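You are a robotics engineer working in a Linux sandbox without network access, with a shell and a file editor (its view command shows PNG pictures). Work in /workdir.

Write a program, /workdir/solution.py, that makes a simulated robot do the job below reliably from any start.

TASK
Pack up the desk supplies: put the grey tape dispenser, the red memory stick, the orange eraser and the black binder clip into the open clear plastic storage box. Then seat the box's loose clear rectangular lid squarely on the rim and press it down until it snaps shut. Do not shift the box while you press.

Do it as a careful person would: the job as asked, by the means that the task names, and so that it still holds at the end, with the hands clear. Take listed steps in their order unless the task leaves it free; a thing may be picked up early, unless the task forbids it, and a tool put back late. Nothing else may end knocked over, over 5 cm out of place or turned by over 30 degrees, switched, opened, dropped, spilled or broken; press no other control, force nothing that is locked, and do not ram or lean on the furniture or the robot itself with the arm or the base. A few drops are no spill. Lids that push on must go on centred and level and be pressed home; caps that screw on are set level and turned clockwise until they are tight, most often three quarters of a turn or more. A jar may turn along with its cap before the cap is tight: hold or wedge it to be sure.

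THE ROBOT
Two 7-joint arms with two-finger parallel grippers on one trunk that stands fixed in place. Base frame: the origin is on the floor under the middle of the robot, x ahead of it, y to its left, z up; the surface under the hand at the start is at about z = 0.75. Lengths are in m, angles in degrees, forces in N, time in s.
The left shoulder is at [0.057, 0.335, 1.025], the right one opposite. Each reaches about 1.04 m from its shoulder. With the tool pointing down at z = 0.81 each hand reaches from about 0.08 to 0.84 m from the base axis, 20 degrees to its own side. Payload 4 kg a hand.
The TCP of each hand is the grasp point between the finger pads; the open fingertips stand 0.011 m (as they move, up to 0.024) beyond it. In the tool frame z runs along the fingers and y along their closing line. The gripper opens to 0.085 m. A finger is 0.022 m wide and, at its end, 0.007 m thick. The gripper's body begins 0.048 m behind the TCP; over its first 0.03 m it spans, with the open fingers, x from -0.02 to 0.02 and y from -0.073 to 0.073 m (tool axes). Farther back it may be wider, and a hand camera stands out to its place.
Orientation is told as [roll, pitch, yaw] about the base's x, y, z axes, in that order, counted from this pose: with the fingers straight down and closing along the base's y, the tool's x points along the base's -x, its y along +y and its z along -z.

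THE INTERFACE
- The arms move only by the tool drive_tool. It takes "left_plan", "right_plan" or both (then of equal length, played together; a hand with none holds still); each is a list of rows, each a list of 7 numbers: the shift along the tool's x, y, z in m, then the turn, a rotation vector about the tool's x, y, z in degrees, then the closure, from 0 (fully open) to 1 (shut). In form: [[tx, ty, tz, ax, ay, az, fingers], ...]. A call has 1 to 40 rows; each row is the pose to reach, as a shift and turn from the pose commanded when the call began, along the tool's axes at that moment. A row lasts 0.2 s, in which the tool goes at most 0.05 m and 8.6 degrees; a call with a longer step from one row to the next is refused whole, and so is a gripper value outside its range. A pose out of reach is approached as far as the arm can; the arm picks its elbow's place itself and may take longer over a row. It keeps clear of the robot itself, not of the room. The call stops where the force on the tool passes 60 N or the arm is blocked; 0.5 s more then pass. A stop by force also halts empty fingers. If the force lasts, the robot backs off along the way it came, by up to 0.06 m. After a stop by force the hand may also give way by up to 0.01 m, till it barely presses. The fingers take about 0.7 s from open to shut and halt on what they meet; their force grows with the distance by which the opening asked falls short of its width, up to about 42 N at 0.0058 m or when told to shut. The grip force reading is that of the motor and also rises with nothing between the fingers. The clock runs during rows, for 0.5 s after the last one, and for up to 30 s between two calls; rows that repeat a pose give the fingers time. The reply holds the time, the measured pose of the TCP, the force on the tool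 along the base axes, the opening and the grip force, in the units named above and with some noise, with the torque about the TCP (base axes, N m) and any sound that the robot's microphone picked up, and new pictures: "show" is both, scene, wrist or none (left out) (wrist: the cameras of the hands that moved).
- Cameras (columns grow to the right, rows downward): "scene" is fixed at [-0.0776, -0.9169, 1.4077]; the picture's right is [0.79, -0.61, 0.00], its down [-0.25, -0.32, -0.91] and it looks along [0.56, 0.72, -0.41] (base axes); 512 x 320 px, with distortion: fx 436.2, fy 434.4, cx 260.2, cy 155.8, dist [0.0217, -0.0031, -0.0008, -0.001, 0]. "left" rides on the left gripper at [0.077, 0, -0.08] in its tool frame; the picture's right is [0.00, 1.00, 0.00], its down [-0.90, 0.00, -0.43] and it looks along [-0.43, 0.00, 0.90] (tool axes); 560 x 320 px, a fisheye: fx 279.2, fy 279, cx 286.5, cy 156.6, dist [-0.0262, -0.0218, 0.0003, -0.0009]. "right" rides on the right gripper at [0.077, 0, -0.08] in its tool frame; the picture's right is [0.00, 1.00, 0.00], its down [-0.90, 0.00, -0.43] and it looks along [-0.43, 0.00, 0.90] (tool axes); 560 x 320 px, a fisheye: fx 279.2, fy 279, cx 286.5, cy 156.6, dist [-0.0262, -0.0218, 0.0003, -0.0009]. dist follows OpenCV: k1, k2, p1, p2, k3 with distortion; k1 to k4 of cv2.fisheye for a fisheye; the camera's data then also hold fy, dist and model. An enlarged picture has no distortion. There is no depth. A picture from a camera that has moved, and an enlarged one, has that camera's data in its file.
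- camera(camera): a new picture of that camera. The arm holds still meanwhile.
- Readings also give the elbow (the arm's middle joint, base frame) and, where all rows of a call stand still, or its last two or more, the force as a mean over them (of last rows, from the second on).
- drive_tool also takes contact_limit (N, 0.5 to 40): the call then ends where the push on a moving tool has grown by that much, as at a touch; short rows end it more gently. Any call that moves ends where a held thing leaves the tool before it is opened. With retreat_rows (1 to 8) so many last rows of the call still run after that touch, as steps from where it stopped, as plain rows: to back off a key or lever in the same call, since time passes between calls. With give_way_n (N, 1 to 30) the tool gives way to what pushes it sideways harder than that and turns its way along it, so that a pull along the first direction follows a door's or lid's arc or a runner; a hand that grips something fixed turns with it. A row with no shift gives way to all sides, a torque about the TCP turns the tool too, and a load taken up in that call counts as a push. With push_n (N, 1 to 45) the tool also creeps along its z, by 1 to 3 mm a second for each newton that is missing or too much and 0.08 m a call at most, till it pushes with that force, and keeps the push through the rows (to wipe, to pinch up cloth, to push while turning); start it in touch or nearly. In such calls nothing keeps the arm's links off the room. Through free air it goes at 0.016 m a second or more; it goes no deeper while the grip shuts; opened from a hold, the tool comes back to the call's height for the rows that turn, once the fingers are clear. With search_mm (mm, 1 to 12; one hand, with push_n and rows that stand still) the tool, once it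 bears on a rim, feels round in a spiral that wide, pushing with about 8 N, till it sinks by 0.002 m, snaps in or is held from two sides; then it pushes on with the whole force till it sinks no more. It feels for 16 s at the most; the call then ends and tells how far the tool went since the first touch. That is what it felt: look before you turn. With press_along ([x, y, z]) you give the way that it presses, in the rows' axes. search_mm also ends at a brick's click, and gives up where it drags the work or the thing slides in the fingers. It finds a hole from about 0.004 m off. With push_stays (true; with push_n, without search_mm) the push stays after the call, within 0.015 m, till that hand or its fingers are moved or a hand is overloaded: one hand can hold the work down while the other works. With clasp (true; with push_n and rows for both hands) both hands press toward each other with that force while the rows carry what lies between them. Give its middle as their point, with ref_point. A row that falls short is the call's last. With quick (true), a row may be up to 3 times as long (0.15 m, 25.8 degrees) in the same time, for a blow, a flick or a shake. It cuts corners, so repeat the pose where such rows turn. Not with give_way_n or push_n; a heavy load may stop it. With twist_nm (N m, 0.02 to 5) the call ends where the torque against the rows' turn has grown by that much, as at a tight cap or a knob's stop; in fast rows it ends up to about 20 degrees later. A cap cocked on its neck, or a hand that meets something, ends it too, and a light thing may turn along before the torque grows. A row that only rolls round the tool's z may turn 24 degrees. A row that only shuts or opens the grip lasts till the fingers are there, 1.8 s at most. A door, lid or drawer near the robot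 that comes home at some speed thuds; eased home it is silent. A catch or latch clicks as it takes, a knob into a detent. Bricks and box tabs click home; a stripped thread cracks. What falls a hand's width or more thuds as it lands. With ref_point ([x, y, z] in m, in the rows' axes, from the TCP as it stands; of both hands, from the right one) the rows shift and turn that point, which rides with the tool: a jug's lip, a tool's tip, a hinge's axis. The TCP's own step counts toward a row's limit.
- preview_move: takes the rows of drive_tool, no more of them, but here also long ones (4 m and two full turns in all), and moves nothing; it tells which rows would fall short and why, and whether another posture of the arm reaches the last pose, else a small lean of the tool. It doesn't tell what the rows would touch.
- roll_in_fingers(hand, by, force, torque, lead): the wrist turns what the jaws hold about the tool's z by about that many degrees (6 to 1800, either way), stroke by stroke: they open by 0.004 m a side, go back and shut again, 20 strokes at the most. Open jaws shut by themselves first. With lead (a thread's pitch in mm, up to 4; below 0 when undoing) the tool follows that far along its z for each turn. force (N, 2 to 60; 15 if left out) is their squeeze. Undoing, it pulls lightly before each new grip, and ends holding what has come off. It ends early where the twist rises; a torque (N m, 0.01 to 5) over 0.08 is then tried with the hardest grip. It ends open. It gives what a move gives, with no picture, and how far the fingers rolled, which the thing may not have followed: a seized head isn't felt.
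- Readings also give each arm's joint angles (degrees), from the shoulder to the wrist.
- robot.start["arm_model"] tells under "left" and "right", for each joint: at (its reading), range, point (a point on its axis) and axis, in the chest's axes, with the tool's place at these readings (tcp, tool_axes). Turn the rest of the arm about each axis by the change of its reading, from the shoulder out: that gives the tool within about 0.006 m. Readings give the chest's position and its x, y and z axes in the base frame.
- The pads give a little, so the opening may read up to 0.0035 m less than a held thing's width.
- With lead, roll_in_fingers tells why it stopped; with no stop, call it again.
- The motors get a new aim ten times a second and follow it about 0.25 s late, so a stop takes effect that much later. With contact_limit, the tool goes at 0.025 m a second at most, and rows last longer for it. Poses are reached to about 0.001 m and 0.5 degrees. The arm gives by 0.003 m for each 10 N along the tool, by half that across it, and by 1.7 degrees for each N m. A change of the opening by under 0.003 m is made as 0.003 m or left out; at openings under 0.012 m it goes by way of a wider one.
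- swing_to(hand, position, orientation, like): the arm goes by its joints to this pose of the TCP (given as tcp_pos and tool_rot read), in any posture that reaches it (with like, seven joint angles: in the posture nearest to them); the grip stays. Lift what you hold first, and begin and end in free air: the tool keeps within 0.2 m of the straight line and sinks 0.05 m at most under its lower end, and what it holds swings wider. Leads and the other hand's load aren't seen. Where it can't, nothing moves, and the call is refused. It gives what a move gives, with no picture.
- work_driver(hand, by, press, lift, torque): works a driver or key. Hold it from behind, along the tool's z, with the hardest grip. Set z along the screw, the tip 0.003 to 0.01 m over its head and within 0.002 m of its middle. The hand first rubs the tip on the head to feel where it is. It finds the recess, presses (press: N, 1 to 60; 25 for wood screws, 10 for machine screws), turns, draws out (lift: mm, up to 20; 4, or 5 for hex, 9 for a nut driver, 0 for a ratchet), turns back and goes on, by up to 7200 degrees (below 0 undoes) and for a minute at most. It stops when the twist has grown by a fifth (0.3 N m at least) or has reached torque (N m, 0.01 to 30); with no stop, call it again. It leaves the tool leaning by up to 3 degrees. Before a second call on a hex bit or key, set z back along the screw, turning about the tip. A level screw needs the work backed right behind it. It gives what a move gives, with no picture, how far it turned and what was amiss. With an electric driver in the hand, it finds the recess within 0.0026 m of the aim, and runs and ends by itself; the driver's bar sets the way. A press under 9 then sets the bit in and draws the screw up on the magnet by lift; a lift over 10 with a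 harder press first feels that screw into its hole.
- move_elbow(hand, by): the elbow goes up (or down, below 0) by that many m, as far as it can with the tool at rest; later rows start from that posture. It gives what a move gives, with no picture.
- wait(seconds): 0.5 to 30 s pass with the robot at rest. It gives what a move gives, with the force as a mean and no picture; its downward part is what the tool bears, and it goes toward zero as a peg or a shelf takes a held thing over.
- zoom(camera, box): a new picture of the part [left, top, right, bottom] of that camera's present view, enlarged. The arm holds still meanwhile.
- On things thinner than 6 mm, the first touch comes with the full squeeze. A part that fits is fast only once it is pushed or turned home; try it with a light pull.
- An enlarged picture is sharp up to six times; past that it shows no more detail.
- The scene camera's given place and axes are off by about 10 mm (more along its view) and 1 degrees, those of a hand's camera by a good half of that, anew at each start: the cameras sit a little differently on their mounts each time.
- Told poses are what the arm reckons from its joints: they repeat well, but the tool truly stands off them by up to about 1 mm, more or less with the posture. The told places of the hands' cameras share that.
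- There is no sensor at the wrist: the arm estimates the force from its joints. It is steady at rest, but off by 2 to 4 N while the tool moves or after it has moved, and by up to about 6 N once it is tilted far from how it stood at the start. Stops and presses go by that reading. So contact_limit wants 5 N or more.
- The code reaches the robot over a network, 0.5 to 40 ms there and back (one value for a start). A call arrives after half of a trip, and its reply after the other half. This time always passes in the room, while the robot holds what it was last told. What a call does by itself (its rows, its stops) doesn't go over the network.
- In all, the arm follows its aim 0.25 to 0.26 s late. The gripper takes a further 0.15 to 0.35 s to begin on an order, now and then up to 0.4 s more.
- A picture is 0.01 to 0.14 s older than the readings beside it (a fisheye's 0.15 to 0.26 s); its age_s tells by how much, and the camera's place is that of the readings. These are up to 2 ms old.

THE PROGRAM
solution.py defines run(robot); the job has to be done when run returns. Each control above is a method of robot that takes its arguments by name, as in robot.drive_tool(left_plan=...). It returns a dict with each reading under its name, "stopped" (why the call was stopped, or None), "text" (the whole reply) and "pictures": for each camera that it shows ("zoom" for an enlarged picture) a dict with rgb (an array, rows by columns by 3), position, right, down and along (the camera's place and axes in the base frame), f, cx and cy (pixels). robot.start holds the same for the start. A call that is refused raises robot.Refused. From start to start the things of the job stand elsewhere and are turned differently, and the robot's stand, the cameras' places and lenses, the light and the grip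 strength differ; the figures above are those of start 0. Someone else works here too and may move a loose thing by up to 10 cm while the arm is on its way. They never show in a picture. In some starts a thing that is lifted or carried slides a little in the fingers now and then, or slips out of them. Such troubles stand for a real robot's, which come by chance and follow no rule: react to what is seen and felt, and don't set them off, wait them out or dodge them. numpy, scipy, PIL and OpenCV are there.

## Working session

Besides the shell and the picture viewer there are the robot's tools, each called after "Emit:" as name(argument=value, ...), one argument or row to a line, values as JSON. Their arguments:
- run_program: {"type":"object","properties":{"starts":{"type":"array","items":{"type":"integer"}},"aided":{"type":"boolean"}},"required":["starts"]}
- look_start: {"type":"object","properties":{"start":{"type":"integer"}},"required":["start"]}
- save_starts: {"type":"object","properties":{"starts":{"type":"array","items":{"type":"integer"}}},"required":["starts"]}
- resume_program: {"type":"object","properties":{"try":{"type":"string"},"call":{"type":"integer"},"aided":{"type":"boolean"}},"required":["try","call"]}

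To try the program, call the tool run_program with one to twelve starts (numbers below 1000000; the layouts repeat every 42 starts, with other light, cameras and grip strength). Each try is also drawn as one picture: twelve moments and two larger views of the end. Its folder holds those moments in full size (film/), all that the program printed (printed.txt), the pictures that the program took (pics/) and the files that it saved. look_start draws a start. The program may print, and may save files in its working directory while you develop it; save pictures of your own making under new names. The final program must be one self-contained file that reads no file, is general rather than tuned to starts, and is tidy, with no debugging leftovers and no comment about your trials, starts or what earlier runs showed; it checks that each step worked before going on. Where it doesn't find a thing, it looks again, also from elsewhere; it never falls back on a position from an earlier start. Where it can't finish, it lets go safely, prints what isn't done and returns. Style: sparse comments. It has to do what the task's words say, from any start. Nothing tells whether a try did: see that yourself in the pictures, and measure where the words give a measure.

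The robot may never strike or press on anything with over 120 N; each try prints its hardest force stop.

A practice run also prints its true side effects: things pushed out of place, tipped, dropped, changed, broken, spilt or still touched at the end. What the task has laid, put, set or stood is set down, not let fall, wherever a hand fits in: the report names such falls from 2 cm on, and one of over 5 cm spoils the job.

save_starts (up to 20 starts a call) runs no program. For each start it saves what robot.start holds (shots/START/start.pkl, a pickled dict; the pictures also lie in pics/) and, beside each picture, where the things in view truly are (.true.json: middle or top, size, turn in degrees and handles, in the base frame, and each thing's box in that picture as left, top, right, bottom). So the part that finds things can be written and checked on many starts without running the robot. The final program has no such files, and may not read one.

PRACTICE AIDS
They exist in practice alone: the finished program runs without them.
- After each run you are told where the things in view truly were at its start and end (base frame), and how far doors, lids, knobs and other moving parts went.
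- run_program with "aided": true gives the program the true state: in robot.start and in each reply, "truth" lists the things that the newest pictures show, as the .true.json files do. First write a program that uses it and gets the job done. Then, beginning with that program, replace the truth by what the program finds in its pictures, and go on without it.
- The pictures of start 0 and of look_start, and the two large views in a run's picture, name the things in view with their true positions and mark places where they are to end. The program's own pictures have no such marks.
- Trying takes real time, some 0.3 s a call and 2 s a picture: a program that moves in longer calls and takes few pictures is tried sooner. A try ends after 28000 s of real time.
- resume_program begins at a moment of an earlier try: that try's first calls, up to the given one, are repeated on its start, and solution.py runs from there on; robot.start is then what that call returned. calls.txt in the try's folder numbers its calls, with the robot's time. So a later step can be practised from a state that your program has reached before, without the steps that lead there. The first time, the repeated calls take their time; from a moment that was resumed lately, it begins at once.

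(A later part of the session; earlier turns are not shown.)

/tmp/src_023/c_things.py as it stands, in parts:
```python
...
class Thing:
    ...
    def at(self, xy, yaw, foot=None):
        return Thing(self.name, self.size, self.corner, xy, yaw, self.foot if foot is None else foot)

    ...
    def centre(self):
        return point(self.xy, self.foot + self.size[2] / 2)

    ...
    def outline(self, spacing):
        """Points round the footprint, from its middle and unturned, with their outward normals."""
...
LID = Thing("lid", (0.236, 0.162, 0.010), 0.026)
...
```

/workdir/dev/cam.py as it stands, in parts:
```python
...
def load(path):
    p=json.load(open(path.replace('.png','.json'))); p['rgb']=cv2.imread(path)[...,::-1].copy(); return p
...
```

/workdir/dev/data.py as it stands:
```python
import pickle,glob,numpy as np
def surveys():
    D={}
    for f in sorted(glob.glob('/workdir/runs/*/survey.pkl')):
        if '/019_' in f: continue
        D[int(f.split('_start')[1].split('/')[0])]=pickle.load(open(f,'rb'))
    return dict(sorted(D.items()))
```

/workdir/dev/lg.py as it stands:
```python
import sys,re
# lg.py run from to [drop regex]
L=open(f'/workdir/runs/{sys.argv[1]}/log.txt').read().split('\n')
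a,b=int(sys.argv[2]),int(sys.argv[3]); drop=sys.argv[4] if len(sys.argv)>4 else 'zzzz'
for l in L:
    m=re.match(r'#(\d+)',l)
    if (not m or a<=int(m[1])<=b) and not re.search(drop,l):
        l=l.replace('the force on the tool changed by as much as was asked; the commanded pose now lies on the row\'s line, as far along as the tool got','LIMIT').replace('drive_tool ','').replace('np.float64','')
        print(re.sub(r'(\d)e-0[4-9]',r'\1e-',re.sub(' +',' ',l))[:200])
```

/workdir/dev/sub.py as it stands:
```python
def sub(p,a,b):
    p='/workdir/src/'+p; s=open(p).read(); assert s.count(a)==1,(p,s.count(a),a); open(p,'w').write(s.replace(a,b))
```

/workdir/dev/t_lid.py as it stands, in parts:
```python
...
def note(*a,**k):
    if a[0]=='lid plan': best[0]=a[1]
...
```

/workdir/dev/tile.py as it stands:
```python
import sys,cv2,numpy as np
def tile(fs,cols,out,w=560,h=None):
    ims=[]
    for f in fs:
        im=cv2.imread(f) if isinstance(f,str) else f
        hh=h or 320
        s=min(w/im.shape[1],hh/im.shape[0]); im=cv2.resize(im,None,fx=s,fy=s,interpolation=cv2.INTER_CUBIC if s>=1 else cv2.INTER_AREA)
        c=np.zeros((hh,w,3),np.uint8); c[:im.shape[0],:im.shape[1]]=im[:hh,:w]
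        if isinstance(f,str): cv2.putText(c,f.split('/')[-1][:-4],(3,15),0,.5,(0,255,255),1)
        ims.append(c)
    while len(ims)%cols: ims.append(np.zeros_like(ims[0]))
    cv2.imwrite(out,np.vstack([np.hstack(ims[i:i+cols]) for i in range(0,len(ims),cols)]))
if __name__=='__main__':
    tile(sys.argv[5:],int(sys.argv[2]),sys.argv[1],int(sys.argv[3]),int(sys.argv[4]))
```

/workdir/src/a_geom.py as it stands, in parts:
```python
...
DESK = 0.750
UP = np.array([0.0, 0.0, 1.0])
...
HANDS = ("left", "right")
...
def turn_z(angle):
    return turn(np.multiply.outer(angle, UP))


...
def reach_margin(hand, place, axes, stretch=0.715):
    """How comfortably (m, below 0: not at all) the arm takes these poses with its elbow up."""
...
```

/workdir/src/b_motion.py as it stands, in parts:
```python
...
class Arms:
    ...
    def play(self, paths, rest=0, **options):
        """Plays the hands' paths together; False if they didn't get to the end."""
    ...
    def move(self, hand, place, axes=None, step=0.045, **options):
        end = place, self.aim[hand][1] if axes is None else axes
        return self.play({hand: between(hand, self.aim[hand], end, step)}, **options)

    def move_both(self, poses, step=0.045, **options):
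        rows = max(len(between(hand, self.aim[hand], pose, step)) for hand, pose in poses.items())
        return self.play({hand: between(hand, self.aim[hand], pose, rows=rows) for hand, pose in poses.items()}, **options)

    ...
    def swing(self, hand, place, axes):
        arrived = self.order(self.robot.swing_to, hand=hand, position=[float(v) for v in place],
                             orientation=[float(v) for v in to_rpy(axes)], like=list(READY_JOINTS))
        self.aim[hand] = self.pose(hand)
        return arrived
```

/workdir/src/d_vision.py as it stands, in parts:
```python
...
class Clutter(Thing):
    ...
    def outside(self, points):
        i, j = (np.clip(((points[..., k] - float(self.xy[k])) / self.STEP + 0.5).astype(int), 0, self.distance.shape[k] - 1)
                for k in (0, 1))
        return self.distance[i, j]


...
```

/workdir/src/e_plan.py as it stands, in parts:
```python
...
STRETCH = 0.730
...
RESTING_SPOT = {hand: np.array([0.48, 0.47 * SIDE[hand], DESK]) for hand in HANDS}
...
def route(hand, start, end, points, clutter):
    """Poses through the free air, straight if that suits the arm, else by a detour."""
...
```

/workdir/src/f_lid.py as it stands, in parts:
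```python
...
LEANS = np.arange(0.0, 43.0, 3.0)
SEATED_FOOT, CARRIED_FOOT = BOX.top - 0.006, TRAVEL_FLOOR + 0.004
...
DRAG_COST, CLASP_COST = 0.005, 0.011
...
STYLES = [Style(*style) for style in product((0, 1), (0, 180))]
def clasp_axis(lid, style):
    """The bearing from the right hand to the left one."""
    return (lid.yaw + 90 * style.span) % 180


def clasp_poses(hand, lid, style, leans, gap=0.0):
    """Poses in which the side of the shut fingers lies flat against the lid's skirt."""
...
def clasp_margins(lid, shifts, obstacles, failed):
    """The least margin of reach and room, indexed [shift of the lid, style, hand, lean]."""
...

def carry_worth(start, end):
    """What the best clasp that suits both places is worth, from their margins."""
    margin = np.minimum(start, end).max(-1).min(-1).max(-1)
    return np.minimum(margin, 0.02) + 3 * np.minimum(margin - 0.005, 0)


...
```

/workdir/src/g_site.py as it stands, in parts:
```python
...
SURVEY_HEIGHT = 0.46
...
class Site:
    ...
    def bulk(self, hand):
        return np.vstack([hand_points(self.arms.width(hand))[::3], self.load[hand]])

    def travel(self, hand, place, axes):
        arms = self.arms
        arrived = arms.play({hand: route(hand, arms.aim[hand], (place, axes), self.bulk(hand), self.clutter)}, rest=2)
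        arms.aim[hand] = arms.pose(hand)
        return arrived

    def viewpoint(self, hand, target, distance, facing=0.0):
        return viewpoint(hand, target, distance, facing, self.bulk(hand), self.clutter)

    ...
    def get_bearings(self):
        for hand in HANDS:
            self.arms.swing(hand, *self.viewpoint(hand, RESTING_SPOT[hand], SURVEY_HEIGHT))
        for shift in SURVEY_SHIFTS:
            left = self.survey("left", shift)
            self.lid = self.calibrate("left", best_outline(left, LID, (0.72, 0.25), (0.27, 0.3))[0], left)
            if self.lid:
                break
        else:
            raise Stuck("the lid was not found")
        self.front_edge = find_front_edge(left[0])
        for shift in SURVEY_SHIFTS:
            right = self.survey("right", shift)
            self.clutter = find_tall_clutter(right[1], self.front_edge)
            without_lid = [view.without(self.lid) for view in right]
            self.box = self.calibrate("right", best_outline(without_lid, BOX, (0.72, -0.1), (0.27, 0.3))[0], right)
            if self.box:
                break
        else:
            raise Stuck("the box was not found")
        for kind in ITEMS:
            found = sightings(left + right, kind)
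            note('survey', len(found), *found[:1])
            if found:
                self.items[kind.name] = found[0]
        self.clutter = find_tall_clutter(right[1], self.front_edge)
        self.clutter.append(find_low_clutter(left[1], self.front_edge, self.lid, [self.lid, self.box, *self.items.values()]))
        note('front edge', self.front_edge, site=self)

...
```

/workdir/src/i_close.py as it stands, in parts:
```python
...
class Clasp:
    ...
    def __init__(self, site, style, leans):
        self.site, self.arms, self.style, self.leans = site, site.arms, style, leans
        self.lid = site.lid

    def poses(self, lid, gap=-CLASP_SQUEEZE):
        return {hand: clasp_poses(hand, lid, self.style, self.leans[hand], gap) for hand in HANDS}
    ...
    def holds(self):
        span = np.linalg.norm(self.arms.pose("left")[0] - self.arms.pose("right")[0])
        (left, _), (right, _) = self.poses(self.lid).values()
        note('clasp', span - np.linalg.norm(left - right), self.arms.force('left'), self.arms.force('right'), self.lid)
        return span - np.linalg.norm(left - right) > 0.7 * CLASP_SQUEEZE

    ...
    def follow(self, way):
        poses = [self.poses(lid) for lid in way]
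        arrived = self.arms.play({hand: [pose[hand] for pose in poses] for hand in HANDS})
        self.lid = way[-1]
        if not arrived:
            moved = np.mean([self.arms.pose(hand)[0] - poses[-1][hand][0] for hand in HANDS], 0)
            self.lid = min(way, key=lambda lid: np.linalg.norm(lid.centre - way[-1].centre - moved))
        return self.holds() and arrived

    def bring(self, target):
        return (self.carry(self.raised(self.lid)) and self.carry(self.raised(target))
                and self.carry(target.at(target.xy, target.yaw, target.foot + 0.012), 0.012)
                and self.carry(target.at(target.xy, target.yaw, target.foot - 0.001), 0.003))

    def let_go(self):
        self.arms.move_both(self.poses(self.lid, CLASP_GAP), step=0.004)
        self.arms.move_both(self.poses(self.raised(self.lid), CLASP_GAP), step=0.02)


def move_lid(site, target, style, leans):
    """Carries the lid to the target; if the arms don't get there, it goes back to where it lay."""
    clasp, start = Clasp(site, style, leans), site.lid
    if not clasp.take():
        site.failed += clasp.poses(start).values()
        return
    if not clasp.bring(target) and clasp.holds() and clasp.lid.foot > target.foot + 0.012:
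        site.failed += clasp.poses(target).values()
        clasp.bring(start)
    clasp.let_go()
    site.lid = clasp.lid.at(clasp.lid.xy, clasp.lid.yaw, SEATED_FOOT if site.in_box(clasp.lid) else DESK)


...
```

View /workdir/runs/036_start19/film.png

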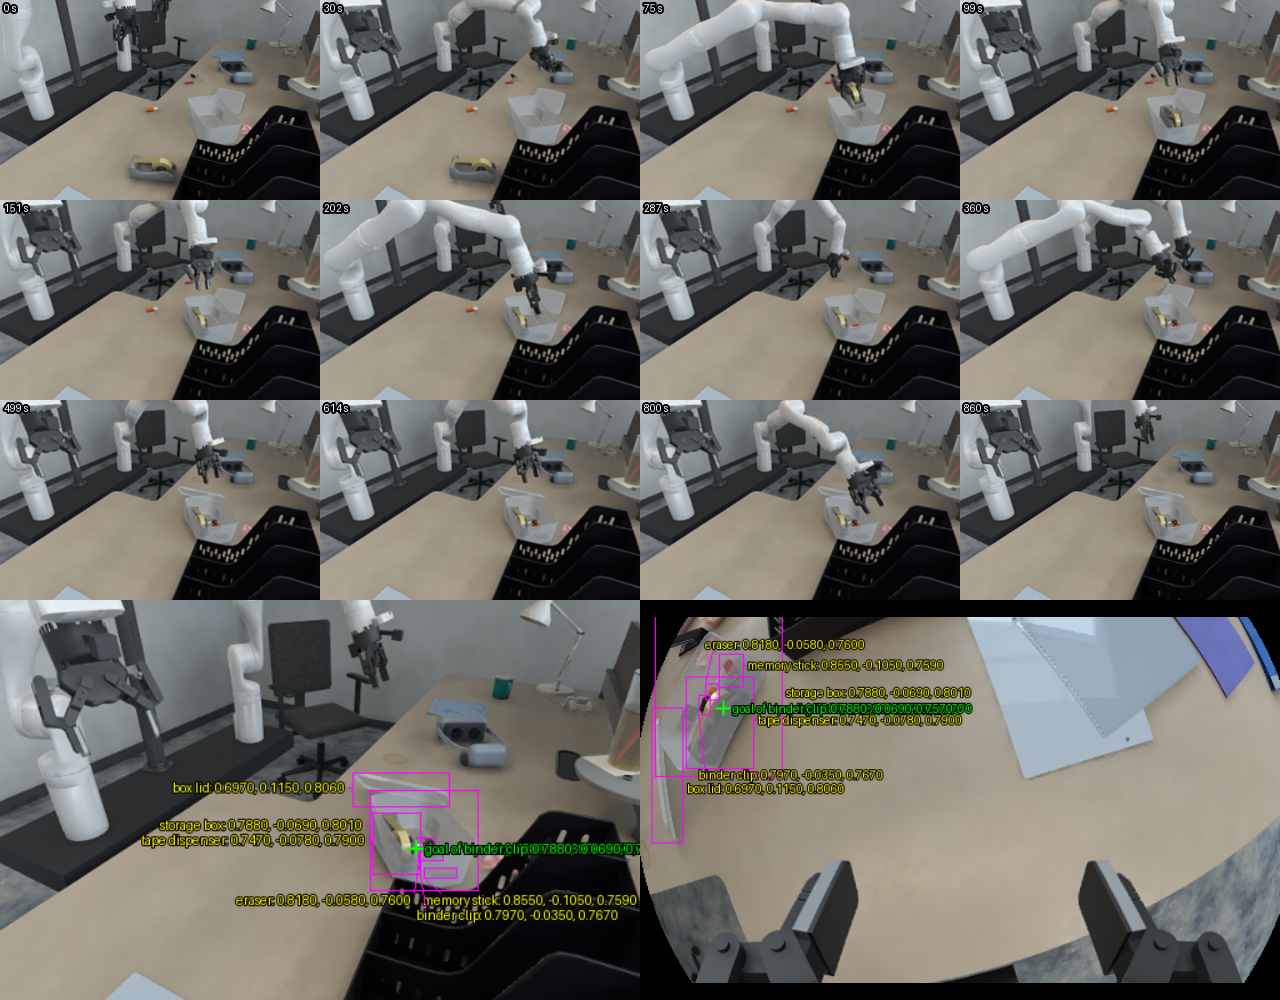

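```bash
cd /workdir; grep -E "^#(181|182|183|184|185) " runs/036_start19/log.txt | grep SAYS | sed 's/.*degrees)//' ; sed -n 172,186p runs/036_start19/calls.txt | cut -c1-250; ls runs/036_start19 runs/036_start19/film | head -40
```

```text
 (l [0.713 0.144 0.903] [-0.6 2.6 -0.9] [7 40 -20 99 91 20 175]) (r [0.699 -0.0394 0.907] [-0.8 -2.1 1.7] [18 50 -30 71 57 54 15])
 (l [0.714 0.144 0.903] [-0.8 3.9 -1] [10 39 -16 99 90 17 176]) (r [0.7 -0.0399 0.906] [-0.9 -3.6 1.6] [19 50 -30 71 57 54 14])
 (l [0.715 0.144 0.903] [0.4 0.1 -0.1] [10 39 -14 99 91 15 175]) (r [0.698 -0.0451 0.907] [0.8 0.7 1.9] [17 49 -30 72 57 53 14])
 (l [0.718 0.146 0.904] [0.6 0.7 0.2] [10 39 -13 99 93 14 174]) (r [0.696 -0.0549 0.907] [0.5 1 1.1] [16 49 -32 73 58 53 14])
 (l [0.715 0.149 0.908] [0.3 0.5 -0.6] [12 38 -9 99 89 12 176])
172 395.3 s drive_tool
173 395.3 s camera
174 402.7 s drive_tool
175 408.4 s drive_tool
176 408.5 s camera
177 414.5 s drive_tool
178 416.4 s drive_tool
179 419.1 s drive_tool
180 425.7 s drive_tool
181 427.8 s drive_tool
182 428.6 s drive_tool
183 429.5 s drive_tool
184 430.2 s drive_tool
185 431.0 s drive_tool
186 433.9 s drive_tool
runs/036_start19:
calls.txt
film
film.png
log.txt
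pics
pics.pkl
printed.txt
solution.py

runs/036_start19/film:
00_0s.png
01_30s.png
02_75s.png
03_99s.png
04_151s.png
05_202s.png
06_287s.png
07_360s.png
08_499s.png
09_614s.png
10_800s.png
11_860s.png
```

```bash
cd /workdir; cat dev/common.py; python - <<'E'
import pickle,glob
s=pickle.load(open(glob.glob('/workdir/shots/*/start.pkl')[0],'rb'))
import pprint; pprint.pprint(s['arm_model']['left'])
E
```

```text
import sys,time,os; sys.path.insert(0,'/workdir/dev')
exec(''.join(open('/workdir/src/'+f).read() for f in sorted(os.listdir('/workdir/src')) if f.endswith('.py')))
def note(*a,**k): pass
from data import surveys
from tile import tile
def mkview(v,mount=np.zeros(6),w=0.085):
    p,R=v['pose']; return View(v['pic'],mount,[q@R.T+p for q in hand_parts(w)])
def true(v,k):
    t=v['truth']['box lid' if k is LID else k.name]; return k.at(t['centre'],t['yaw']+(90 if k is CLIP else 0))
def err(a,b): return np.round(np.append((a.xy-b.xy)*1000,wrap(a.yaw-b.yaw,180)),1)
import glob,pickle
def allpics(pattern='*'):
    "yields (label, record, mount)"
    for f in sorted(glob.glob(f'/workdir/runs/{pattern}/pics.pkl')):
        D=pickle.load(open(f,'rb'))
        if not D['mounts'] or not D['pics'] or not D['pics'][0]['truth']: continue
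        for p in D['pics']: yield f"{f.split('/')[3]}#{p['n']}",p,D['mounts'][p['hand']]
def oldpics():
    M=pickle.load(open('/workdir/dev/mounts.pkl','rb'))
    for s,V in surveys().items():
        for i,v in enumerate(V): v['width']=0.085; yield f'old{s}#{i}',v,M[s,v['hand']]
def pic(label):
    r,n=label.split('#')
    for l,p,m in (oldpics() if r.startswith('old') else allpics(r)):
        if l==label: return p,mkview(p,m,p['width'])
{'at': [-0.56, 17.25, -35.68, 81.68, 10.0, 84.21, 144.93],
 'axis': [[0.0, 0.0, -1.0],
          [-0.0098, 1.0, 0.0],
          [0.2966, 0.0029, 0.955],
          [0.549, 0.8177, -0.173],
          [0.8161, -0.5691, -0.1002],
          [0.572, 0.8203, -0.0003],
          [0.0004, -0.0006, -1.0]],
 'point': [[0.06, 0.33, -0.1284],
           [0.0599, 0.3354, 0.0],
           [0.1223, 0.3424, 0.2009],
           [0.1812, 0.3378, 0.4029],
           [0.3478, 0.2139, 0.3831],
           [0.4341, 0.1535, 0.3725],
           [0.4341, 0.1532, 0.2051]],
 'range': [[-175.0, 175.0],
           [-126.0, 126.0],
           [-175.0, 175.0],
           [2.0, 145.0],
           [-175.0, 175.0],
           [-117.0, 117.0],
           [-175.0, 175.0]],
 'slides': [False, False, False, False, False, False, False],
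 'tcp': [0.4341, 0.1532, 0.063],
 'tool_axes': [[-1.0, -0.0032, -0.0004],
               [-0.0032, 1.0, -0.0006],
               [0.0004, -0.0006, -1.0]]}
```

```bash
cd /workdir; cat > /tmp/p1.py <<'E'
exec(open('/workdir/dev/common.py').read())
np.set_printoptions(suppress=True,linewidth=200,precision=0)
a=LID.at((0.603,0.251),60,CARRIED_FOOT); b=LID.at((0.789,-0.0695),130.8,CARRIED_FOOT)
print(LEANS)
for st in STYLES:
  tw=clasp_axis(b,st)-clasp_axis(a,st)
  print(st,clasp_axis(a,st),clasp_axis(b,st))
  for h in HANDS:
    for t in np.linspace(0,1,6):
        l=a.at(a.xy+t*(b.xy-a.xy),a.yaw+t*tw)
        print(' ',h,round(t,1),reach_margin(h,*clasp_poses(h,l,st,LEANS),STRETCH)*1000)
E
OMP_NUM_THREADS=1 python /tmp/p1.py; cat dev/t_lid.py
```

```text
[ 0.  3.  6.  9. 12. 15. 18. 21. 24. 27. 30. 33. 36. 39. 42.]
Style(span=0, facing=0) 60.0 130.8
  left 0.0 [69. 78. 88. 89. 81. 72. 64. 57. 50. 43. 38. 34. 32. 31. 33.]
  left 0.2 [66. 77. 88. 87. 76. 65. 55. 44. 34. 24. 14.  6. -1. -4. -2.]
  left 0.4 [ 62.  74.  86.  89.  78.  66.  55.  44.  33.  22.  11.  -1. -11. -36. -17.]
  left 0.6 [ 51.  63.  60.  57.  53.  48.  42.  35.  26.  14.   0. -18. -39. -64. -38.]
  left 0.8 [ 24.  22.  18.  14.   9.   3.  -3. -10. -19. -28. -38. -49. -61. -55. -43.]
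  left 1.0 [-16. -17. -19. -23. -27. -31. -36. -41. -46. -52. -57. -63. -58. -52. -46.]
  right 0.0 [26. 31. 35. 39. 43. 47. 50. 53. 56. 59. 61. 63. 64. 63. 62.]
  right 0.2 [23. 34. 44. 54. 64. 74. 84. 93. 88. 84. 80. 78. 76. 75. 75.]
  right 0.4 [ 1. 16. 31. 45. 60. 75. 84. 75. 65. 57. 49. 43. 37. 33. 31.]
  right 0.6 [-35. -18.  -2.  16.  33.  50.  67.  73.  60.  48.  36.  24.  13.   2.  -7.]
  right 0.8 [-80. -64. -47. -30. -13.   4.  21.  39.  56.  64.  51.  38.  27.  15.   5.]
  right 1.0 [-129. -114.  -99.  -84.  -69.  -54.  -40.  -25.  -10.    4.   18.   25.   15.    4.   -9.]
Style(span=0, facing=180) 60.0 130.8
  left 0.0 [ 51.  48.  45.  40.  35.  29.  21.  12.   1. -12. -27. -45. -64. -43. -23.]
  left 0.2 [ 66.  77.  86.  84.  76.  65.  55.  44.  34.  24.  14.   6. -19. -60.  -9.]
  left 0.4 [ 62.  74.  86.  89.  78.  66.  55.  44.  33.  22.  11.  -1. -11. -18. -17.]
  left 0.6 [51. 66. 78. 89. 87. 77. 68. 58. 50. 41. 34. 28. 23. 21. 21.]
  left 0.8 [24. 36. 48. 59. 71. 82. 92. 85. 79. 74. 70. 67. 64. 63. 63.]
  left 1.0 [-14.  -7.  -0.   6.  12.  19.  25.  30.  36.  41.  46.  50.  54.  58.  62.]
  right 0.0 [-32. -36. -39. -44. -48. -52. -57. -62. -61. -56. -51. -46. -41. -36. -31.]
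  right 0.2 [ 13.  10.   7.   2.  -3.  -8. -15. -22. -30. -38. -47. -57. -61. -51. -40.]
  right 0.4 [  1.  16.  31.  45.  47.  42.  37.  30.  23.  13.   2. -12. -28. -47. -61.]
  right 0.6 [-35. -18.  -2.  16.  33.  50.  67.  73.  60.  48.  36.  24.  13.   2.  -7.]
  right 0.8 [-80. -64. -47. -30. -13.   4.  21.  39.  56.  64.  51.  38.  27.  15.   5.]
  right 1.0 [-129. -114.  -99.  -84.  -69.  -54.  -40.  -25.  -10.    4.   18.   32.   45.   58.   52.]
Style(span=1, facing=0) 150.0 40.80000000000001
  left 0.0 [-12. -20. -28. -37. -47. -57. -61. -50. -40. -29. -19.  -9.   1.   9.  18.]
  left 0.2 [ 24.  19.  13.   6.  -2. -11. -21. -33. -45. -59. -55. -41. -26. -12.   2.]
  left 0.4 [ 60.  58.  54.  50.  46.  40.  32.  24.  13.  -0. -17. -37. -59. -44. -20.]
  left 0.6 [  8.  24.  41.  58.  75.  84.  72.  60.  48.  37.  26.  15.   5.  -4. -47.]
  left 0.8 [-79. -62. -45. -28. -11.   6.  24.  41.  58.  62.  49.  36.  24.  12.   1.]
  left 1.0 [-168. -152. -137. -121. -106.  -90.  -75.  -60.  -44.  -29.  -15.   -0.   13.   27.   40.]
  right 0.0 [-123. -107.  -91.  -74.  -58.  -42.  -25.   -9.    7.   23.   39.   49.   40.   28.   12.]
  right 0.2 [-80. -63. -46. -29. -11.   6.  24.  41.  58.  61.  47.  34.  22.   9.  -3.]
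  right 0.4 [-43. -27. -10.   7.  23.  40.  57.  74.  65.  53.  41.  30.  20.  10.   3.]
  right 0.6 [-15.  -0.  14.  29.  44.  58.  73.  80.  71.  62.  54.  47.  41.  37.  34.]
  right 0.8 [ 3. 14. 25. 37. 48. 58. 69. 80. 88. 83. 78. 75. 72. 70. 70.]
  right 1.0 [ 9. 15. 22. 28. 35. 41. 46. 52. 57. 62. 67. 71. 75. 77. 77.]
Style(span=1, facing=180) 150.0 40.80000000000001
  left 0.0 [83. 79. 76. 73. 71. 69. 68. 68. 68. 69. 71. 73. 75. 79. 82.]
  left 0.2 [90. 89. 83. 77. 71. 66. 61. 57. 54. 51. 50. 50. 51. 53. 56.]
  left 0.4 [70. 80. 90. 87. 78. 69. 60. 52. 44. 37. 31. 26. 24. 23. 24.]
  left 0.6 [ 8. 24. 41. 58. 75. 84. 72. 60. 48. 37. 26. 15.  5. -4. -9.]
  left 0.8 [-79. -62. -45. -28. -11.   6.  24.  41.  58.  62.  49.  36.  24.  12.   1.]
  left 1.0 [-168. -152. -137. -121. -106.  -90.  -75.  -60.  -44.  -29.  -15.   -0.   13.   25.   13.]
  right 0.0 [-123. -107.  -91.  -74.  -58.  -42.  -25.   -9.    7.   23.   39.   54.   50.   39.   30.]
  right 0.2 [-80. -63. -46. -29. -11.   6.  24.  41.  58.  61.  47.  34.  22.   9.  -3.]
  right 0.4 [-43. -27. -10.   7.  23.  40.  57.  74.  65.  53.  41.  30.  20.  10. -10.]
  right 0.6 [-15.  -0.  14.  29.  44.  42.  37.  31.  23.  14.   4.  -9. -24. -41. -60.]
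  right 0.8 [  3.  14.  15.  11.   7.   1.  -5. -11. -19. -27. -37. -47. -57. -60. -49.]
  right 1.0 [-16. -19. -22. -26. -30. -35. -40. -46. -51. -58. -64. -58. -52. -45. -39.]
__name__='x'
exec(open('/workdir/dev/t_plan3.py').read())
best=[0]
def note(*a,**k):
    if a[0]=='lid plan': best[0]=a[1]
for s in eval(sys.argv[1]):
    T=L[s]; t0=time.time(); cl,dx,dy=clutter_of(s)
    box=BOX.at(T[BOX.name]['centre'],T[BOX.name]['yaw']); lid=LID.at((0.82+dx,0.22+dy),90)
    txt=f'{s:2d} {box.xy} {box.yaw%180:4.0f}:'
    for k in range(6):
        st=plan_lid(lid,box,cl,0.475+dx,[])
        if st is None: txt+=f' NONE'; break
        lid=st[0]; txt+=f' [{best[0]*1e3:.0f}]'
        txt+=f'drag{lid.xy.round(2)}' if st[1] is None else f'{"seat" if lid.foot>0.8 else lid.xy.round(2)} y{lid.yaw%180:.0f}{"X" if st[1][0][0] else ""}{"F" if st[1][0][1] else ""} {st[1][1]["left"]:.0f}/{st[1][1]["right"]:.0f}'
        if lid.foot>0.8: break
    print(txt,f'{time.time()-t0:.0f}s',flush=True)
```

```bash
cd /workdir; grep -l "left the tool" runs/*/log.txt; grep -h "left the tool" runs/*/log.txt | cut -c1-200; grep -c "thud" runs/*/log.txt | grep -v ":0"; grep -h "gripped 0.0000" runs/0[23]*/log.txt | wc -l; ls -d runs/*/ | wc -l
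```

```text
runs/022_start0/log.txt
runs/023_start4/log.txt
runs/024_start0/log.txt
runs/025_start4/log.txt
#80 t174    SAYS drive_tool heard: thud | stopped in row 7 (right hand): the held thing left the tool; the commanded pose is now the measured one (r [0.495 0.148 0.899] [0.2 -1.2 0.3] [29 46 -34 76 30
#142 t349    SAYS drive_tool heard: thud | stopped in row 29 (left hand): the held thing left the tool; the commanded pose is now the measured one (l [0.54 -0.0289 0.908] [1.8 -0.3 -0.4] [24 41 -25 78
#36 t63    SAYS drive_tool stopped in row 7 (right hand): the held thing left the tool; the commanded pose is now the measured one (r [0.565 -0.242 0.847] [0.8 0 0.9] [-4 42 -22 88 18 54 30])
#48 t99    SAYS drive_tool stopped in row 5 (right hand): the held thing left the tool; the commanded pose is now the measured one (r [0.77 -0.0227 0.848] [-0.7 -0.8 2] [11 63 -25 46 15 53 15])
runs/022_start0/log.txt:2
runs/023_start4/log.txt:1
12
70
```

```bash
cd /workdir; python dev/lg.py 022_start0 72 92 | cut -c1-170; echo; python dev/lg.py 023_start4 132 160 | cut -c1-170; echo;  python dev/lg.py 024_start0 30 50 | cut -c1-170; echo; python dev/lg.py 025_start4 42 60 | cut -c1-170
```

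```text
#73 t156 close look memory stick <memory 0.517,0.178,144 err -0.8,-0.6,0.3> 0.0497
#73 t156 plan memory stick right True 0.0141 0.0117 [0.76 17.1 0.11 0 0.91 0.12 0.3 4.58 22.5 16.4 1]
#76 t164 pre-grasp <memory 0.516,0.180,145 err -1.6,1.1,0.6> 0.0722
#79 t172 gripped 0.0652 0.0650 <memory 0.517,0.178,144 err -1.8,0.4,0.3>
#80 t172 TRUE memory stick [0.321, 0.187, 0.526] -6 tilt 34 [0.504, 0.548]
#80 t174 SAYS heard: thud | stopped in row 7 (right hand): the held thing left the tool; the commanded pose is now the measured one (r [0.495 0.148 0.899] [0.2 -1.2 0.3] 
#81 t174 TRUE memory stick [0.166, 0.237, 0.005] 5 tilt 0 [0.0, 0.011]
#81 t178 SAYS heard: thud (r [0.729 -0.103 0.911] [1.8 0.5 0.2] [3 62 -28 36 6 79 -29])
#82 t178 box before put <storag 0.769,-0.090,76 err 1.2,0.8,-0.3> 0.3113 0.0026
#83 t183 put 0.0008 0.0000 [0.6 -0.4 2.7] <memory 0.728,-0.053,77 err 562.3,-290.1,72.2>
#87 t189 close look memory stick None 1.0000


#133 t324 outline right <storag 0.802,-0.078,34 err 0.2,-2.9,-0.5> 0.8868
#134 t324 TRUE binder clip [0.748, -0.112, 0.897] -62 tilt 34 [0.879, 0.915]
#134 t328 SAYS left hand out of reach, approached as far as the arm can: row 16 (row 16: the arm would meet the other arm; short by 0.024 m and 2.0 degrees) (l [0.727 -0.
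#134 t328 put 0.1310 0.0320 [-10.9 6.9 0.9] <binder 0.768,-0.157,31 err 20.1,-45.4,2.7>
#135 t328 TRUE binder clip [0.496, 0.466, 1.112] -74 tilt 16 [1.096, 1.128]
#137 t333 outline right <storag 0.802,-0.077,34 err 0.1,-2.5,-0.5> 0.8679
#138 t333 TRUE binder clip [0.753, -0.112, 0.903] -66 tilt 35 [0.886, 0.92]
#138 t337 SAYS left hand out of reach, approached as far as the arm can: row 16 (row 16: the arm would meet the other arm; short by 0.016 m and 1.0 degrees) (l [0.73 -0.1
#138 t337 put 0.1370 0.0320 [-4.9 11.2 7] <binder 0.770,-0.158,31 err 17.4,-45.5,7.2>
#139 t337 TRUE binder clip [0.485, 0.458, 1.108] -74 tilt 13 [1.093, 1.123]
#141 t343 outline right <storag 0.802,-0.077,34 err 0.1,-2.3,-0.5> 0.8868
#142 t343 TRUE binder clip [0.381, 0.013, 0.775] -176 tilt 98 [0.748, 0.803]
#142 t349 SAYS heard: thud | stopped in row 29 (left hand): the held thing left the tool; the commanded pose is now the measured one (l [0.54 -0.0289 0.908] [1.8 -0.3 -0.
#143 t349 TRUE binder clip [0.378, 0.013, 0.775] -178 tilt 97 [0.748, 0.802]
#148 t368 close look binder clip
#159 t383 close look binder clip


#30 t57 width 0.0192 [-1.6 0.2 2.1]
#32 t57 TRUE tape dispenser [0.507, -0.267, 0.79] 55 tilt 0 [0.754, 0.827]
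#33 t59 lifted [-0.2 -0.1 -5.1] {'name': 'tape dispenser', 'centre': [0.507, -0.267, 0.79], 'size': [0.15, 0.058, 0.072], 'yaw': 55.0, 'tilt': 0, 'foot_top_z': [0.754, 0.
#34 t59 TRUE tape dispenser [0.507, -0.267, 0.804] 55 tilt 0 [0.768, 0.84]
#35 t61 lifted [0.2 -0.9 -4.9] {'name': 'tape dispenser', 'centre': [0.507, -0.267, 0.804], 'size': [0.15, 0.058, 0.072], 'yaw': 55.0, 'tilt': 0, 'foot_top_z': [0.768, 0.
#36 t61 TRUE tape dispenser [0.551, -0.267, 0.786] 54 tilt 0 [0.75, 0.822]
#36 t63 SAYS stopped in row 7 (right hand): the held thing left the tool; the commanded pose is now the measured one (r [0.565 -0.242 0.847] [0.8 0 0.9] [-4 42 -22 88 18 
#37 t63 lifted [0.8 0 0.9] {'name': 'tape dispenser', 'centre': [0.551, -0.267, 0.786], 'size': [0.15, 0.058, 0.072], 'yaw': 54.0, 'tilt': 0, 'foot_top_z': [0.75, 0.822]}
#39 t68 lifted [0.7 -0.7 1.4] {'name': 'tape dispenser', 'centre': [0.551, -0.267, 0.786], 'size': [0.15, 0.058, 0.072], 'yaw': 54.0, 'tilt': 0, 'foot_top_z': [0.75, 0.82


#42 t85 close look tape dispenser <tape d 0.772,-0.070,41 err -0.8,-2.1,0.0> 0.2786
#42 t85 follow box <storag 0.790,-0.051,41 err 0.0,-1.5,0.4> 0.8302
#42 t85 room <tape d 0.772,-0.070,41 err -0.8,-2.1,0.0> 0.0029 0.0352 right 0.0041 [0.1 20.5 -0.35 0.03 0.17 -0.11 0.23 0.24 2.21 -0.2 0.15 -0.01]
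#46 t96 gripped 0.0189 0.0190 <tape d 0.772,-0.070,41 err -1.8,-2.1,0.0>
#47 t96 TRUE tape dispenser [0.775, -0.069, 0.794] 41 tilt 0 [0.757, 0.83]
#48 t98 TRUE tape dispenser [0.763, -0.051, 0.79] 42 tilt 0 [0.754, 0.826]
#48 t99 SAYS stopped in row 5 (right hand): the held thing left the tool; the commanded pose is now the measured one (r [0.77 -0.0227 0.848] [-0.7 -0.8 2] [11 63 -25 46 1
#49 t99 TRUE tape dispenser [0.77, -0.06, 0.79] 40 tilt 0 [0.754, 0.826]
#49 t99 TRUE storage box [0.797, -0.059, 0.801] 39 tilt 0 [0.75, 0.852]
#52 t104 close look tape dispenser <tape d 0.769,-0.062,40 err -0.8,-1.6,0.0> 0.2102
#52 t104 follow box <storag 0.797,-0.060,39 err 0.0,-0.9,0.2> 0.8208
#52 t104 room <tape d 0.769,-0.062,40 err -0.8,-1.6,0.0> 0.0163 0.0343 right 0.0043 [0.45 19.6 -0.09 0.02 0.06 -0.12 0.22 -0.03 2.11 -1.25 0.1 -0.03]
#56 t115 gripped 0.0192 0.0190 <tape d 0.769,-0.062,40 err -0.8,-1.6,0.0>
#57 t115 TRUE tape dispenser [0.77, -0.06, 0.794] 40 tilt 0 [0.758, 0.831]
#58 t116 TRUE tape dispenser [0.755, -0.049, 0.8] 39 tilt 3 [0.76, 0.84]
#59 t118 TRUE tape dispenser [0.755, -0.049, 0.794] 39 tilt 3 [0.754, 0.834]
#60 t119 TRUE tape dispenser [0.757, -0.048, 0.79] 38 tilt 0 [0.754, 0.826]
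```

```bash
cd /workdir; cat dev/sub.py; PYTHONPATH=dev python - <<'E'
from sub import sub
s=open('/workdir/src/f_lid.py').read()
i=s.index('def carry_worth')
s=s[:i]+'''def way_margins(lid, shifts, target):
    """The least margin of reach while the lid is carried from each shifted place to the target, indexed alike."""
    margins = np.ones((len(shifts), len(STYLES), 2, len(LEANS)), np.float32)
    for (i, style), (j, hand), share in product(enumerate(STYLES), enumerate(HANDS), np.arange(1, 8) / 8):
        twist = clasp_axis(target, style) - clasp_axis(lid, style)
        passing = lid.at(lid.xy + share * (target.xy - lid.xy), lid.yaw + share * twist, CARRIED_FOOT)
        place, axes = clasp_poses(hand, passing, style, LEANS)
        margin = reach_margin(hand, place + (1 - share) * shifts[:, None], axes, STRETCH) + 0.003
        margins[:, i, j] = np.minimum(margins[:, i, j], margin)
    return margins


def carry_worth(margins):
    """What the best clasp with these margins is worth."""
    margin = margins.max(-1).min(-1).max(-1)
    return np.minimum(margin, 0.02) + 3 * np.minimum(margin - 0.005, 0)


def best_clasp(margins):
    best = margins.max(-1).min(-1).argmax()
    choice = (np.minimum(margins[best], 0.03) - 0.0002 * abs(LEANS - 24)).argmax(1)
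    return STYLES[best], dict(zip(HANDS, LEANS[choice]))


def plan_lid(lid, box, clutter, front_edge, failed):
    """The lid's next pose on its way to the rim and the clasp that takes it there (None: slide it).

    Where no clasp suits both the lid's place and the rim, it is slid or set down turned first."""
    obstacles, unshifted = [box] + clutter, np.zeros((1, 3))
    seat = lid.at(box.xy, box.yaw, SEATED_FOOT)
    at_seat = clasp_margins(seat, unshifted, clutter, failed)[0]
    if lid.foot > DESK:
        return seat, best_clasp(np.minimum(clasp_margins(lid, unshifted, clutter, failed)[0], at_seat))
    shifts = np.array([lid.centre] + [(x, y, lid.centre[2]) for x in np.arange(front_edge + 0.09, front_edge + 0.36, 0.025)
                                      for y in np.arange(-0.05, 0.41, 0.025)]) - lid.centre
    poses = [lid.at(lid.xy, lid.yaw + angle) for angle in range(0, 180, 15)]

    def room(pose, shifts):
        rim = pose.outline(0.03)[0] @ turn_z(pose.yaw).T + pose.centre + shifts[:, None]
        return np.minimum.reduce([rim[..., 0] - front_edge + 0.03] + [thing.outside(rim) for thing in obstacles]).min(1)

    margins, to_seat = np.full((2, len(poses), len(shifts), *at_seat.shape), -1.0, np.float32)
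    for pose, margin, whole_way in zip(poses, margins, to_seat):
        free = room(pose, shifts) > 0.015
        free[0] |= pose is poses[0]
        margin[free] = clasp_margins(pose, shifts[free], obstacles, failed)
        whole_way[free] = np.minimum(np.minimum(margin[free], at_seat), way_margins(pose, shifts[free], seat))
    direct = carry_worth(to_seat)
    onward = np.maximum(direct, direct.max(1, keepdims=True) - DRAG_COST)
    way = np.minimum.reduce([room(lid, shifts * share) for share in (0.15, 0.3, 0.45, 0.6, 0.8, 1.0)])
    options = []
    for index in np.nonzero(way >= min(0.006, way[0] - 0.002))[0]:
        cost = (DRAG_COST + 0.01 * np.linalg.norm(shifts[index]) + 0.2 * max(0.0, 0.015 - way[index])) if index else 0.0
        options.append((direct[0, index] - cost, index, seat, to_seat[0, index]))
        to_stop = np.minimum(margins[0, index], margins)
        via = np.minimum(carry_worth(to_stop), onward - 0.001) + 0.1 * (direct - onward).clip(-0.02) - CLASP_COST
        via -= 0.002 * np.linalg.norm(shifts - shifts[index], axis=1) + cost
        options += [(via[turned, spot], index, lid.at(lid.xy + shifts[spot, :2], poses[turned].yaw), to_stop[turned, spot].copy())
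                    for turned, spot in enumerate(via.argmax(1))]
    best, step = -0.025, None
    for worth, index, target, at_ends in sorted(options, key=lambda option: -option[0])[:200]:
        if worth <= best:
            break
        throughout = np.minimum(at_ends, way_margins(lid, shifts[[index]], target)[0])
        worth += carry_worth(throughout) - carry_worth(at_ends)
        if worth > best:
            best, step = worth, (lid.at(lid.xy + shifts[index, :2], lid.yaw), None) if index else (target, best_clasp(throughout))
    note('lid plan', best, step and (step[0].xy, step[0].yaw, step[0].foot, step[1]))
    return step
'''
open('/workdir/src/f_lid.py','w').write(s)
E
(OMP_NUM_THREADS=1 python dev/t_lid.py 'range(0,15)' > /tmp/l1.txt 2>&1 &  OMP_NUM_THREADS=1 python dev/t_lid.py 'range(15,30)' > /tmp/l2.txt 2>&1; wait); cat /tmp/l1.txt /tmp/l2.txt
```

```text
def sub(p,a,b):
    p='/workdir/src/'+p; s=open(p).read(); assert s.count(a)==1,(p,s.count(a),a); open(p,'w').write(s.replace(a,b))
 0 [ 0.768 -0.091]   76: [11]drag[0.74 0.23] [17]seat y76 21/33 2s
 1 [ 0.756 -0.127]    5: [2]drag[0.82 0.2 ] [8][0.69 0.18] y45 27/39 [20]seat y5XF 24/27 3s
 2 [ 0.839 -0.005]   53: [2]drag[0.79 0.28] [8][0.72 0.23] y60 24/42 [20]seat y53 42/33 2s
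 3 [ 0.771 -0.091]  103: [8]drag[0.72 0.23] [14]seat y103 15/24 2s
 4 [ 0.79 -0.05]   41: [2]drag[0.77 0.23] [8][0.64 0.25] y60 21/36 [20]seat y41XF 30/36 2s
 5 [ 0.721 -0.039]  148: [1]drag[0.69 0.28] [8][0.66 0.4 ] y120 12/42 [20]seat y148F 9/42 2s
 6 [ 0.757 -0.032]  144: [-4]drag[0.69 0.28] [3][0.59 0.25] y120 3/27 [15]drag[0.59 0.23] [20]seat y144X 27/3 3s
 7 [ 0.73  -0.109]  157: [-1]drag[0.72 0.23] [6][0.64 0.2 ] y135 0/24 [18]seat y157X 24/24 3s
 8 [ 0.833 -0.086]   86: [4]drag[0.79 0.23] [9]seat y86F 27/33 2s
 9 [ 0.83  -0.099]   24: [2]drag[0.82 0.2 ] [8][0.66 0.2 ] y45 27/39 [20]seat y24XF 39/30 3s
10 [ 0.82  -0.133]  178: [2]drag[0.82 0.2 ] [8][0.66 0.2 ] y45 27/39 [20]seat y178XF 36/30 3s
11 [ 0.793 -0.102]   15: [2]drag[0.77 0.18] [8][0.64 0.18] y45 21/42 [20]seat y15XF 27/21 3s
12 [ 0.761 -0.063]   27: [2]drag[0.74 0.23] [8][0.62 0.23] y60 21/33 [20]seat y27XF 24/30 3s
13 [ 0.748 -0.036]   93: [13]drag[0.66 0.28] [20]seat y93 12/27 1s
14 [ 0.768 -0.08 ]  178: [2]drag[0.74 0.23] [8][0.62 0.23] y60 21/27 [20]seat y178XF 24/30 3s
15 [ 0.84  -0.139]   68: [2]drag[0.82 0.2 ] [8][0.74 0.15] y45 27/39 [20]seat y68 42/33 3s
16 [ 0.653 -0.137]   87: [14]drag[0.72 0.23] [20]seat y87 15/21 2s
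17 [0.573 0.017]  171: [-3]drag[0.82 0.15] [2][0.59 0.25] y45 27/30 [15]drag[0.59 0.28] [20]seat y171X 0/24 3s
18 [ 0.738 -0.055]  155: [-4]drag[0.66 0.28] [3][0.59 0.25] y135 0/21 [17]seat y155X 24/0 2s
19 [ 0.801 -0.068]  130: [1]drag[0.72 0.23] [7][0.62 0.2 ] y120 9/27 [19]seat y130X 42/6 3s
20 [0.752 0.008]    2: [-4]drag[0.69 0.3 ] [3][0.59 0.32] y60 18/36 [15]seat y2XF 30/33 2s
21 [ 0.588 -0.091]  177: [2]drag[0.74 0.23] [8][0.66 0.15] y45 21/27 [20]seat y177XF 24/21 3s
22 [ 0.785 -0.089]    6: [2]drag[0.74 0.2 ] [8][0.64 0.2 ] y45 15/24 [20]seat y6XF 30/24 3s
23 [ 0.671 -0.053]   69: [13]drag[0.66 0.28] [20]seat y69 12/42 1s
24 [ 0.775 -0.09 ]  172: [2]drag[0.74 0.23] [8][0.62 0.23] y60 21/27 [20]seat y172XF 24/30 3s
25 [ 0.779 -0.031]  158: [-4]drag[0.69 0.28] [3][0.59 0.23] y120 9/27 [15]drag[0.59 0.2 ] [20]seat y158X 24/12 3s
26 [0.731 0.005]   91: [11]drag[0.56 0.4 ] [20]seat y91 9/30 1s
27 [ 0.807 -0.024]  102: [13]drag[0.66 0.3 ] [20]seat y102 15/27 2s
28 [ 0.711 -0.122]   22: [2]drag[0.74 0.23] [8][0.64 0.2 ] y60 21/27 [20]seat y22XF 24/30 3s
29 [ 0.79 -0.07]    5: [2]drag[0.74 0.23] [8][0.62 0.23] y60 21/27 [20]seat y5XF 24/30 3s
```

```bash
cd /workdir; PYTHONPATH=dev python - <<'E'
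from sub import sub
sub('i_close.py','''        self.lid = site.lid

    def poses(''','''        self.trail = [site.lid]

    @property
    def lid(self):
        return self.trail[-1]

    def poses(''')
sub('i_close.py','''        self.lid = way[-1]
        if not arrived:
            moved = np.mean([self.arms.pose(hand)[0] - poses[-1][hand][0] for hand in HANDS], 0)
            self.lid = min(way, key=lambda lid: np.linalg.norm(lid.centre - way[-1].centre - moved))
        return self.holds() and arrived
''','''        gaps = [sum(np.linalg.norm(self.arms.pose(hand)[0] - pose[hand][0]) for hand in HANDS) for pose in poses]
        self.trail += way if arrived else way[:np.argmin(gaps)]
        return self.holds() and arrived
''')
sub('i_close.py','''    def let_go(self):''','''    def go_back(self):
        self.arms.move_both(self.poses(self.lid), step=0.01)
        self.follow(self.trail[::-1])

    def let_go(self):''')
sub('i_close.py','''clasp.lid.foot > target.foot + 0.012:
        site.failed += clasp.poses(target).values()
        clasp.bring(start)''','''np.linalg.norm(clasp.lid.centre - target.centre) > 0.015:
        site.failed += clasp.poses(target).values()
        clasp.go_back()''')
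sub('g_site.py','''    def travel(self, hand, place, axes):
        arms = self.arms
        arrived = arms.play({hand: route(hand, arms.aim[hand], (place, axes), self.bulk(hand), self.clutter)}, rest=2)
        arms.aim[hand] = arms.pose(hand)
        return arrived
''','''    def travel(self, hand, place, axes, may_unwind=True):
        """Goes through the free air; an empty hand that gets stuck tries once more from its resting posture."""
        arms = self.arms
        arrived = arms.play({hand: route(hand, arms.aim[hand], (place, axes), self.bulk(hand), self.clutter)}, rest=2)
        arms.aim[hand] = arms.pose(hand)
        if arrived or not may_unwind or len(self.load[hand]):
            return arrived
        arms.move(hand, arms.aim[hand][0] + 0.07 * UP)
        return self.unwind(hand) and self.travel(hand, place, axes, False)

    def unwind(self, hand):
        return self.arms.swing(hand, *self.viewpoint(hand, RESTING_SPOT[hand], SURVEY_HEIGHT))
''')
sub('g_site.py','''            self.arms.swing(hand, *self.viewpoint(hand, RESTING_SPOT[hand], SURVEY_HEIGHT))
        for shift''','''            self.unwind(hand)
        for shift''')
E
python dev/build.py dev; python dev/odd.py 036_start19 130 | head -20; python dev/lg.py 036_start19 28 75 'moved\?|pre-gr|eased' | cut -c1-150
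```

```text
1636 lines
== 036_start19
#109 t259 close look binder clip
#113 t264 close look binder clip
#117 t269 close look binder clip
#181 t428 SAYS left hand out of reach, approached as far as the arm can: row 3 (row 3: joint 7 at its end (1 is at the shoulder); 
#182 t429 SAYS left hand out of reach, approached as far as the arm can: row 1 (row 1: joint 7 at its end (1 is at the shoulder); 
#183 t430 SAYS left hand out of reach, approached as far as the arm can: row 2 (row 2: joint 7 at its end (1 is at the shoulder); 
#184 t430 SAYS left hand out of reach, approached as far as the arm can: row 1 (row 1: joint 7 at its end (1 is at the shoulder); 
#185 t431 SAYS left hand out of reach, approached as far as the arm can: row 1 (row 1: joint 7 at its end (1 is at the shoulder); 
#189 t439 SAYS left hand out of reach, approached as far as the arm can: row 1 (row 1: joint 7 at its end (1 is at the shoulder); 
#191 t444 SAYS left hand out of reach, approached as far as the arm can: row 16 (row 16: joint 5, 7 at its end (1 is at the should
#191 t444 WRIST left [25 53 6 50 175 -47 175]
#192 t444 outline left <lid 0.834,0.023,99 err 137.1,-91.5,-83.6> 0.0000
#193 t446 WRIST left [56 48 58 49 157 -77 137]
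#195 t449 SAYS left hand out of reach, approached as far as the arm can: row 10 (row 10: joint 5, 7 at its end (1 is at the should
#195 t449 WRIST left [33 60 7 39 175 -45 175]
#196 t449 outline left <lid 0.858,-0.148,43 err 161.0,-262.9,40.3> 0.1909
#197 t450 SAYS left hand out of reach, approached as far as the arm can: row 1 (row 1: joint 5, 7 at its end (1 is at the shoulder
#197 t450 WRIST left [33 60 7 40 175 -45 175]
#199 t451 SAYS left hand out of reach, approached as far as the arm can: row 1 (row 1: joint 5, 7 at its end (1 is at the shoulder
#29 t58 close look tape dispenser <tape d 0.700,-0.395,19 err -0.8,-0.1,0.0> 0.0000
#29 t58 plan tape dispenser right 0 0.0067 0.0040 [0.34 4.91 1.46 0 0.5 0.12 -0.1 -180 10.2 -11.1 0.58 -0.01]
#34 t70 gripped 0.0579 0.0580 <tape d 0.700,-0.395,19 err 0.2,-0.1,0.0>
#35 t70 TRUE tape dispenser [0.696, -0.398, 0.913] 19 tilt 1 [0.877, 0.949]
#36 t72 TRUE tape dispenser [0.778, -0.046, 0.921] -50 tilt 14 [0.878, 0.964]
#38 t75 TRUE tape dispenser [0.796, -0.039, 0.798] -50 tilt 14 [0.755, 0.841]
#38 t81 put 0.0007 0.0579 [0.8 -0.3 -3.9] <tape d 0.796,-0.039,-50 err -0.3,0.4,-0.2>
#39 t81 TRUE tape dispenser [0.802, -0.034, 0.79] -50 tilt 0 [0.754, 0.826]
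#39 t81 TRUE storage box [0.799, -0.07, 0.801] 129 tilt 0 [0.75, 0.852]
#40 t82 TRUE tape dispenser [0.799, -0.036, 0.79] -50 tilt 0 [0.754, 0.826]
#40 t82 TRUE storage box [0.796, -0.072, 0.801] 129 tilt 0 [0.75, 0.852]
#42 t88 close look tape dispenser <tape d 0.798,-0.034,-50 err -0.7,2.3,0.0> 0.0000
#42 t88 follow box <storag 0.797,-0.072,130 err 0.8,0.2,0.6> 0.8396
#42 t88 room <tape d 0.798,-0.034,-50 err -0.7,2.3,0.0> 0.0254 0.0347 left 0.0041 [0.47 29 5.02 0.03 0.8 0.12 0.23 -180 -3.23 -1.22 0.02 -0.01]
#47 t107 gripped 0.0195 0.0190 <tape d 0.798,-0.034,-50 err -0.7,2.3,0.0>
#49 t108 TRUE tape dispenser [0.754, -0.076, 0.8] -51 tilt 6 [0.755, 0.845]
#49 t108 TRUE storage box [0.794, -0.074, 0.801] 131 tilt 0 [0.75, 0.852]
#50 t110 TRUE tape dispenser [0.754, -0.075, 0.796] -51 tilt 4 [0.754, 0.838]
#50 t110 TRUE storage box [0.792, -0.072, 0.801] 131 tilt 0 [0.75, 0.852]
#51 t111 TRUE tape dispenser [0.754, -0.074, 0.79] -49 tilt 0 [0.754, 0.826]
#51 t111 TRUE storage box [0.79, -0.07, 0.801] 131 tilt 0 [0.75, 0.852]
#55 t123 close look tape dispenser <tape d 0.753,-0.075,-49 err -1.1,-0.7,0.0> 0.0180
#57 t125 close look tape dispenser <tape d 0.754,-0.073,-49 err -0.5,1.3,0.0> 0.0000
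#57 t125 follow box <storag 0.791,-0.070,131 err 1.2,0.2,-0.3> 0.8679
#57 t125 room <tape d 0.754,-0.073,-49 err -0.5,1.3,0.0> 0.0305 0.0393 left 0.0018 [0.13 23.7 -2.24 0.02 0.81 0.11 0.26 -181 -1.78 -4.63 0.05 -0.01]
#62 t144 gripped 0.0192 0.0190 <tape d 0.754,-0.073,-49 err -0.5,1.3,0.0>
#64 t145 TRUE tape dispenser [0.746, -0.077, 0.803] -50 tilt 6 [0.759, 0.847]
#65 t146 TRUE tape dispenser [0.746, -0.077, 0.797] -50 tilt 6 [0.754, 0.841]
#66 t148 TRUE tape dispenser [0.747, -0.078, 0.79] -51 tilt 0 [0.754, 0.826]
#70 t158 close look tape dispenser <tape d 0.746,-0.077,-51 err -1.0,1.1,0.0> 0.0000
#70 t158 follow box <storag 0.789,-0.069,131 err 1.0,-0.0,-0.2> 0.9245
#70 t158 room <tape d 0.746,-0.077,-51 err -1.0,1.1,0.0> 0.0376 0.0374 left 0.0037 [0.28 26 -8 0.03 0.93 0.1 0.24 180 -2.51 -4.99 0.1 -0.01]
#73 t167 close look memory stick <memory 0.559,0.314,-133 err -0.2,0.7,0.2> 0.0421
#73 t167 plan memory stick left 0 0.0136 0.0088 [0.83 13.3 -0 0 0.24 -0.31 -0.18 73.2 -28 -16.3 0.2 -0]
Exception ignored on flushing sys.stdout:
BrokenPipeError: [Errno 32] Broken pipe
```

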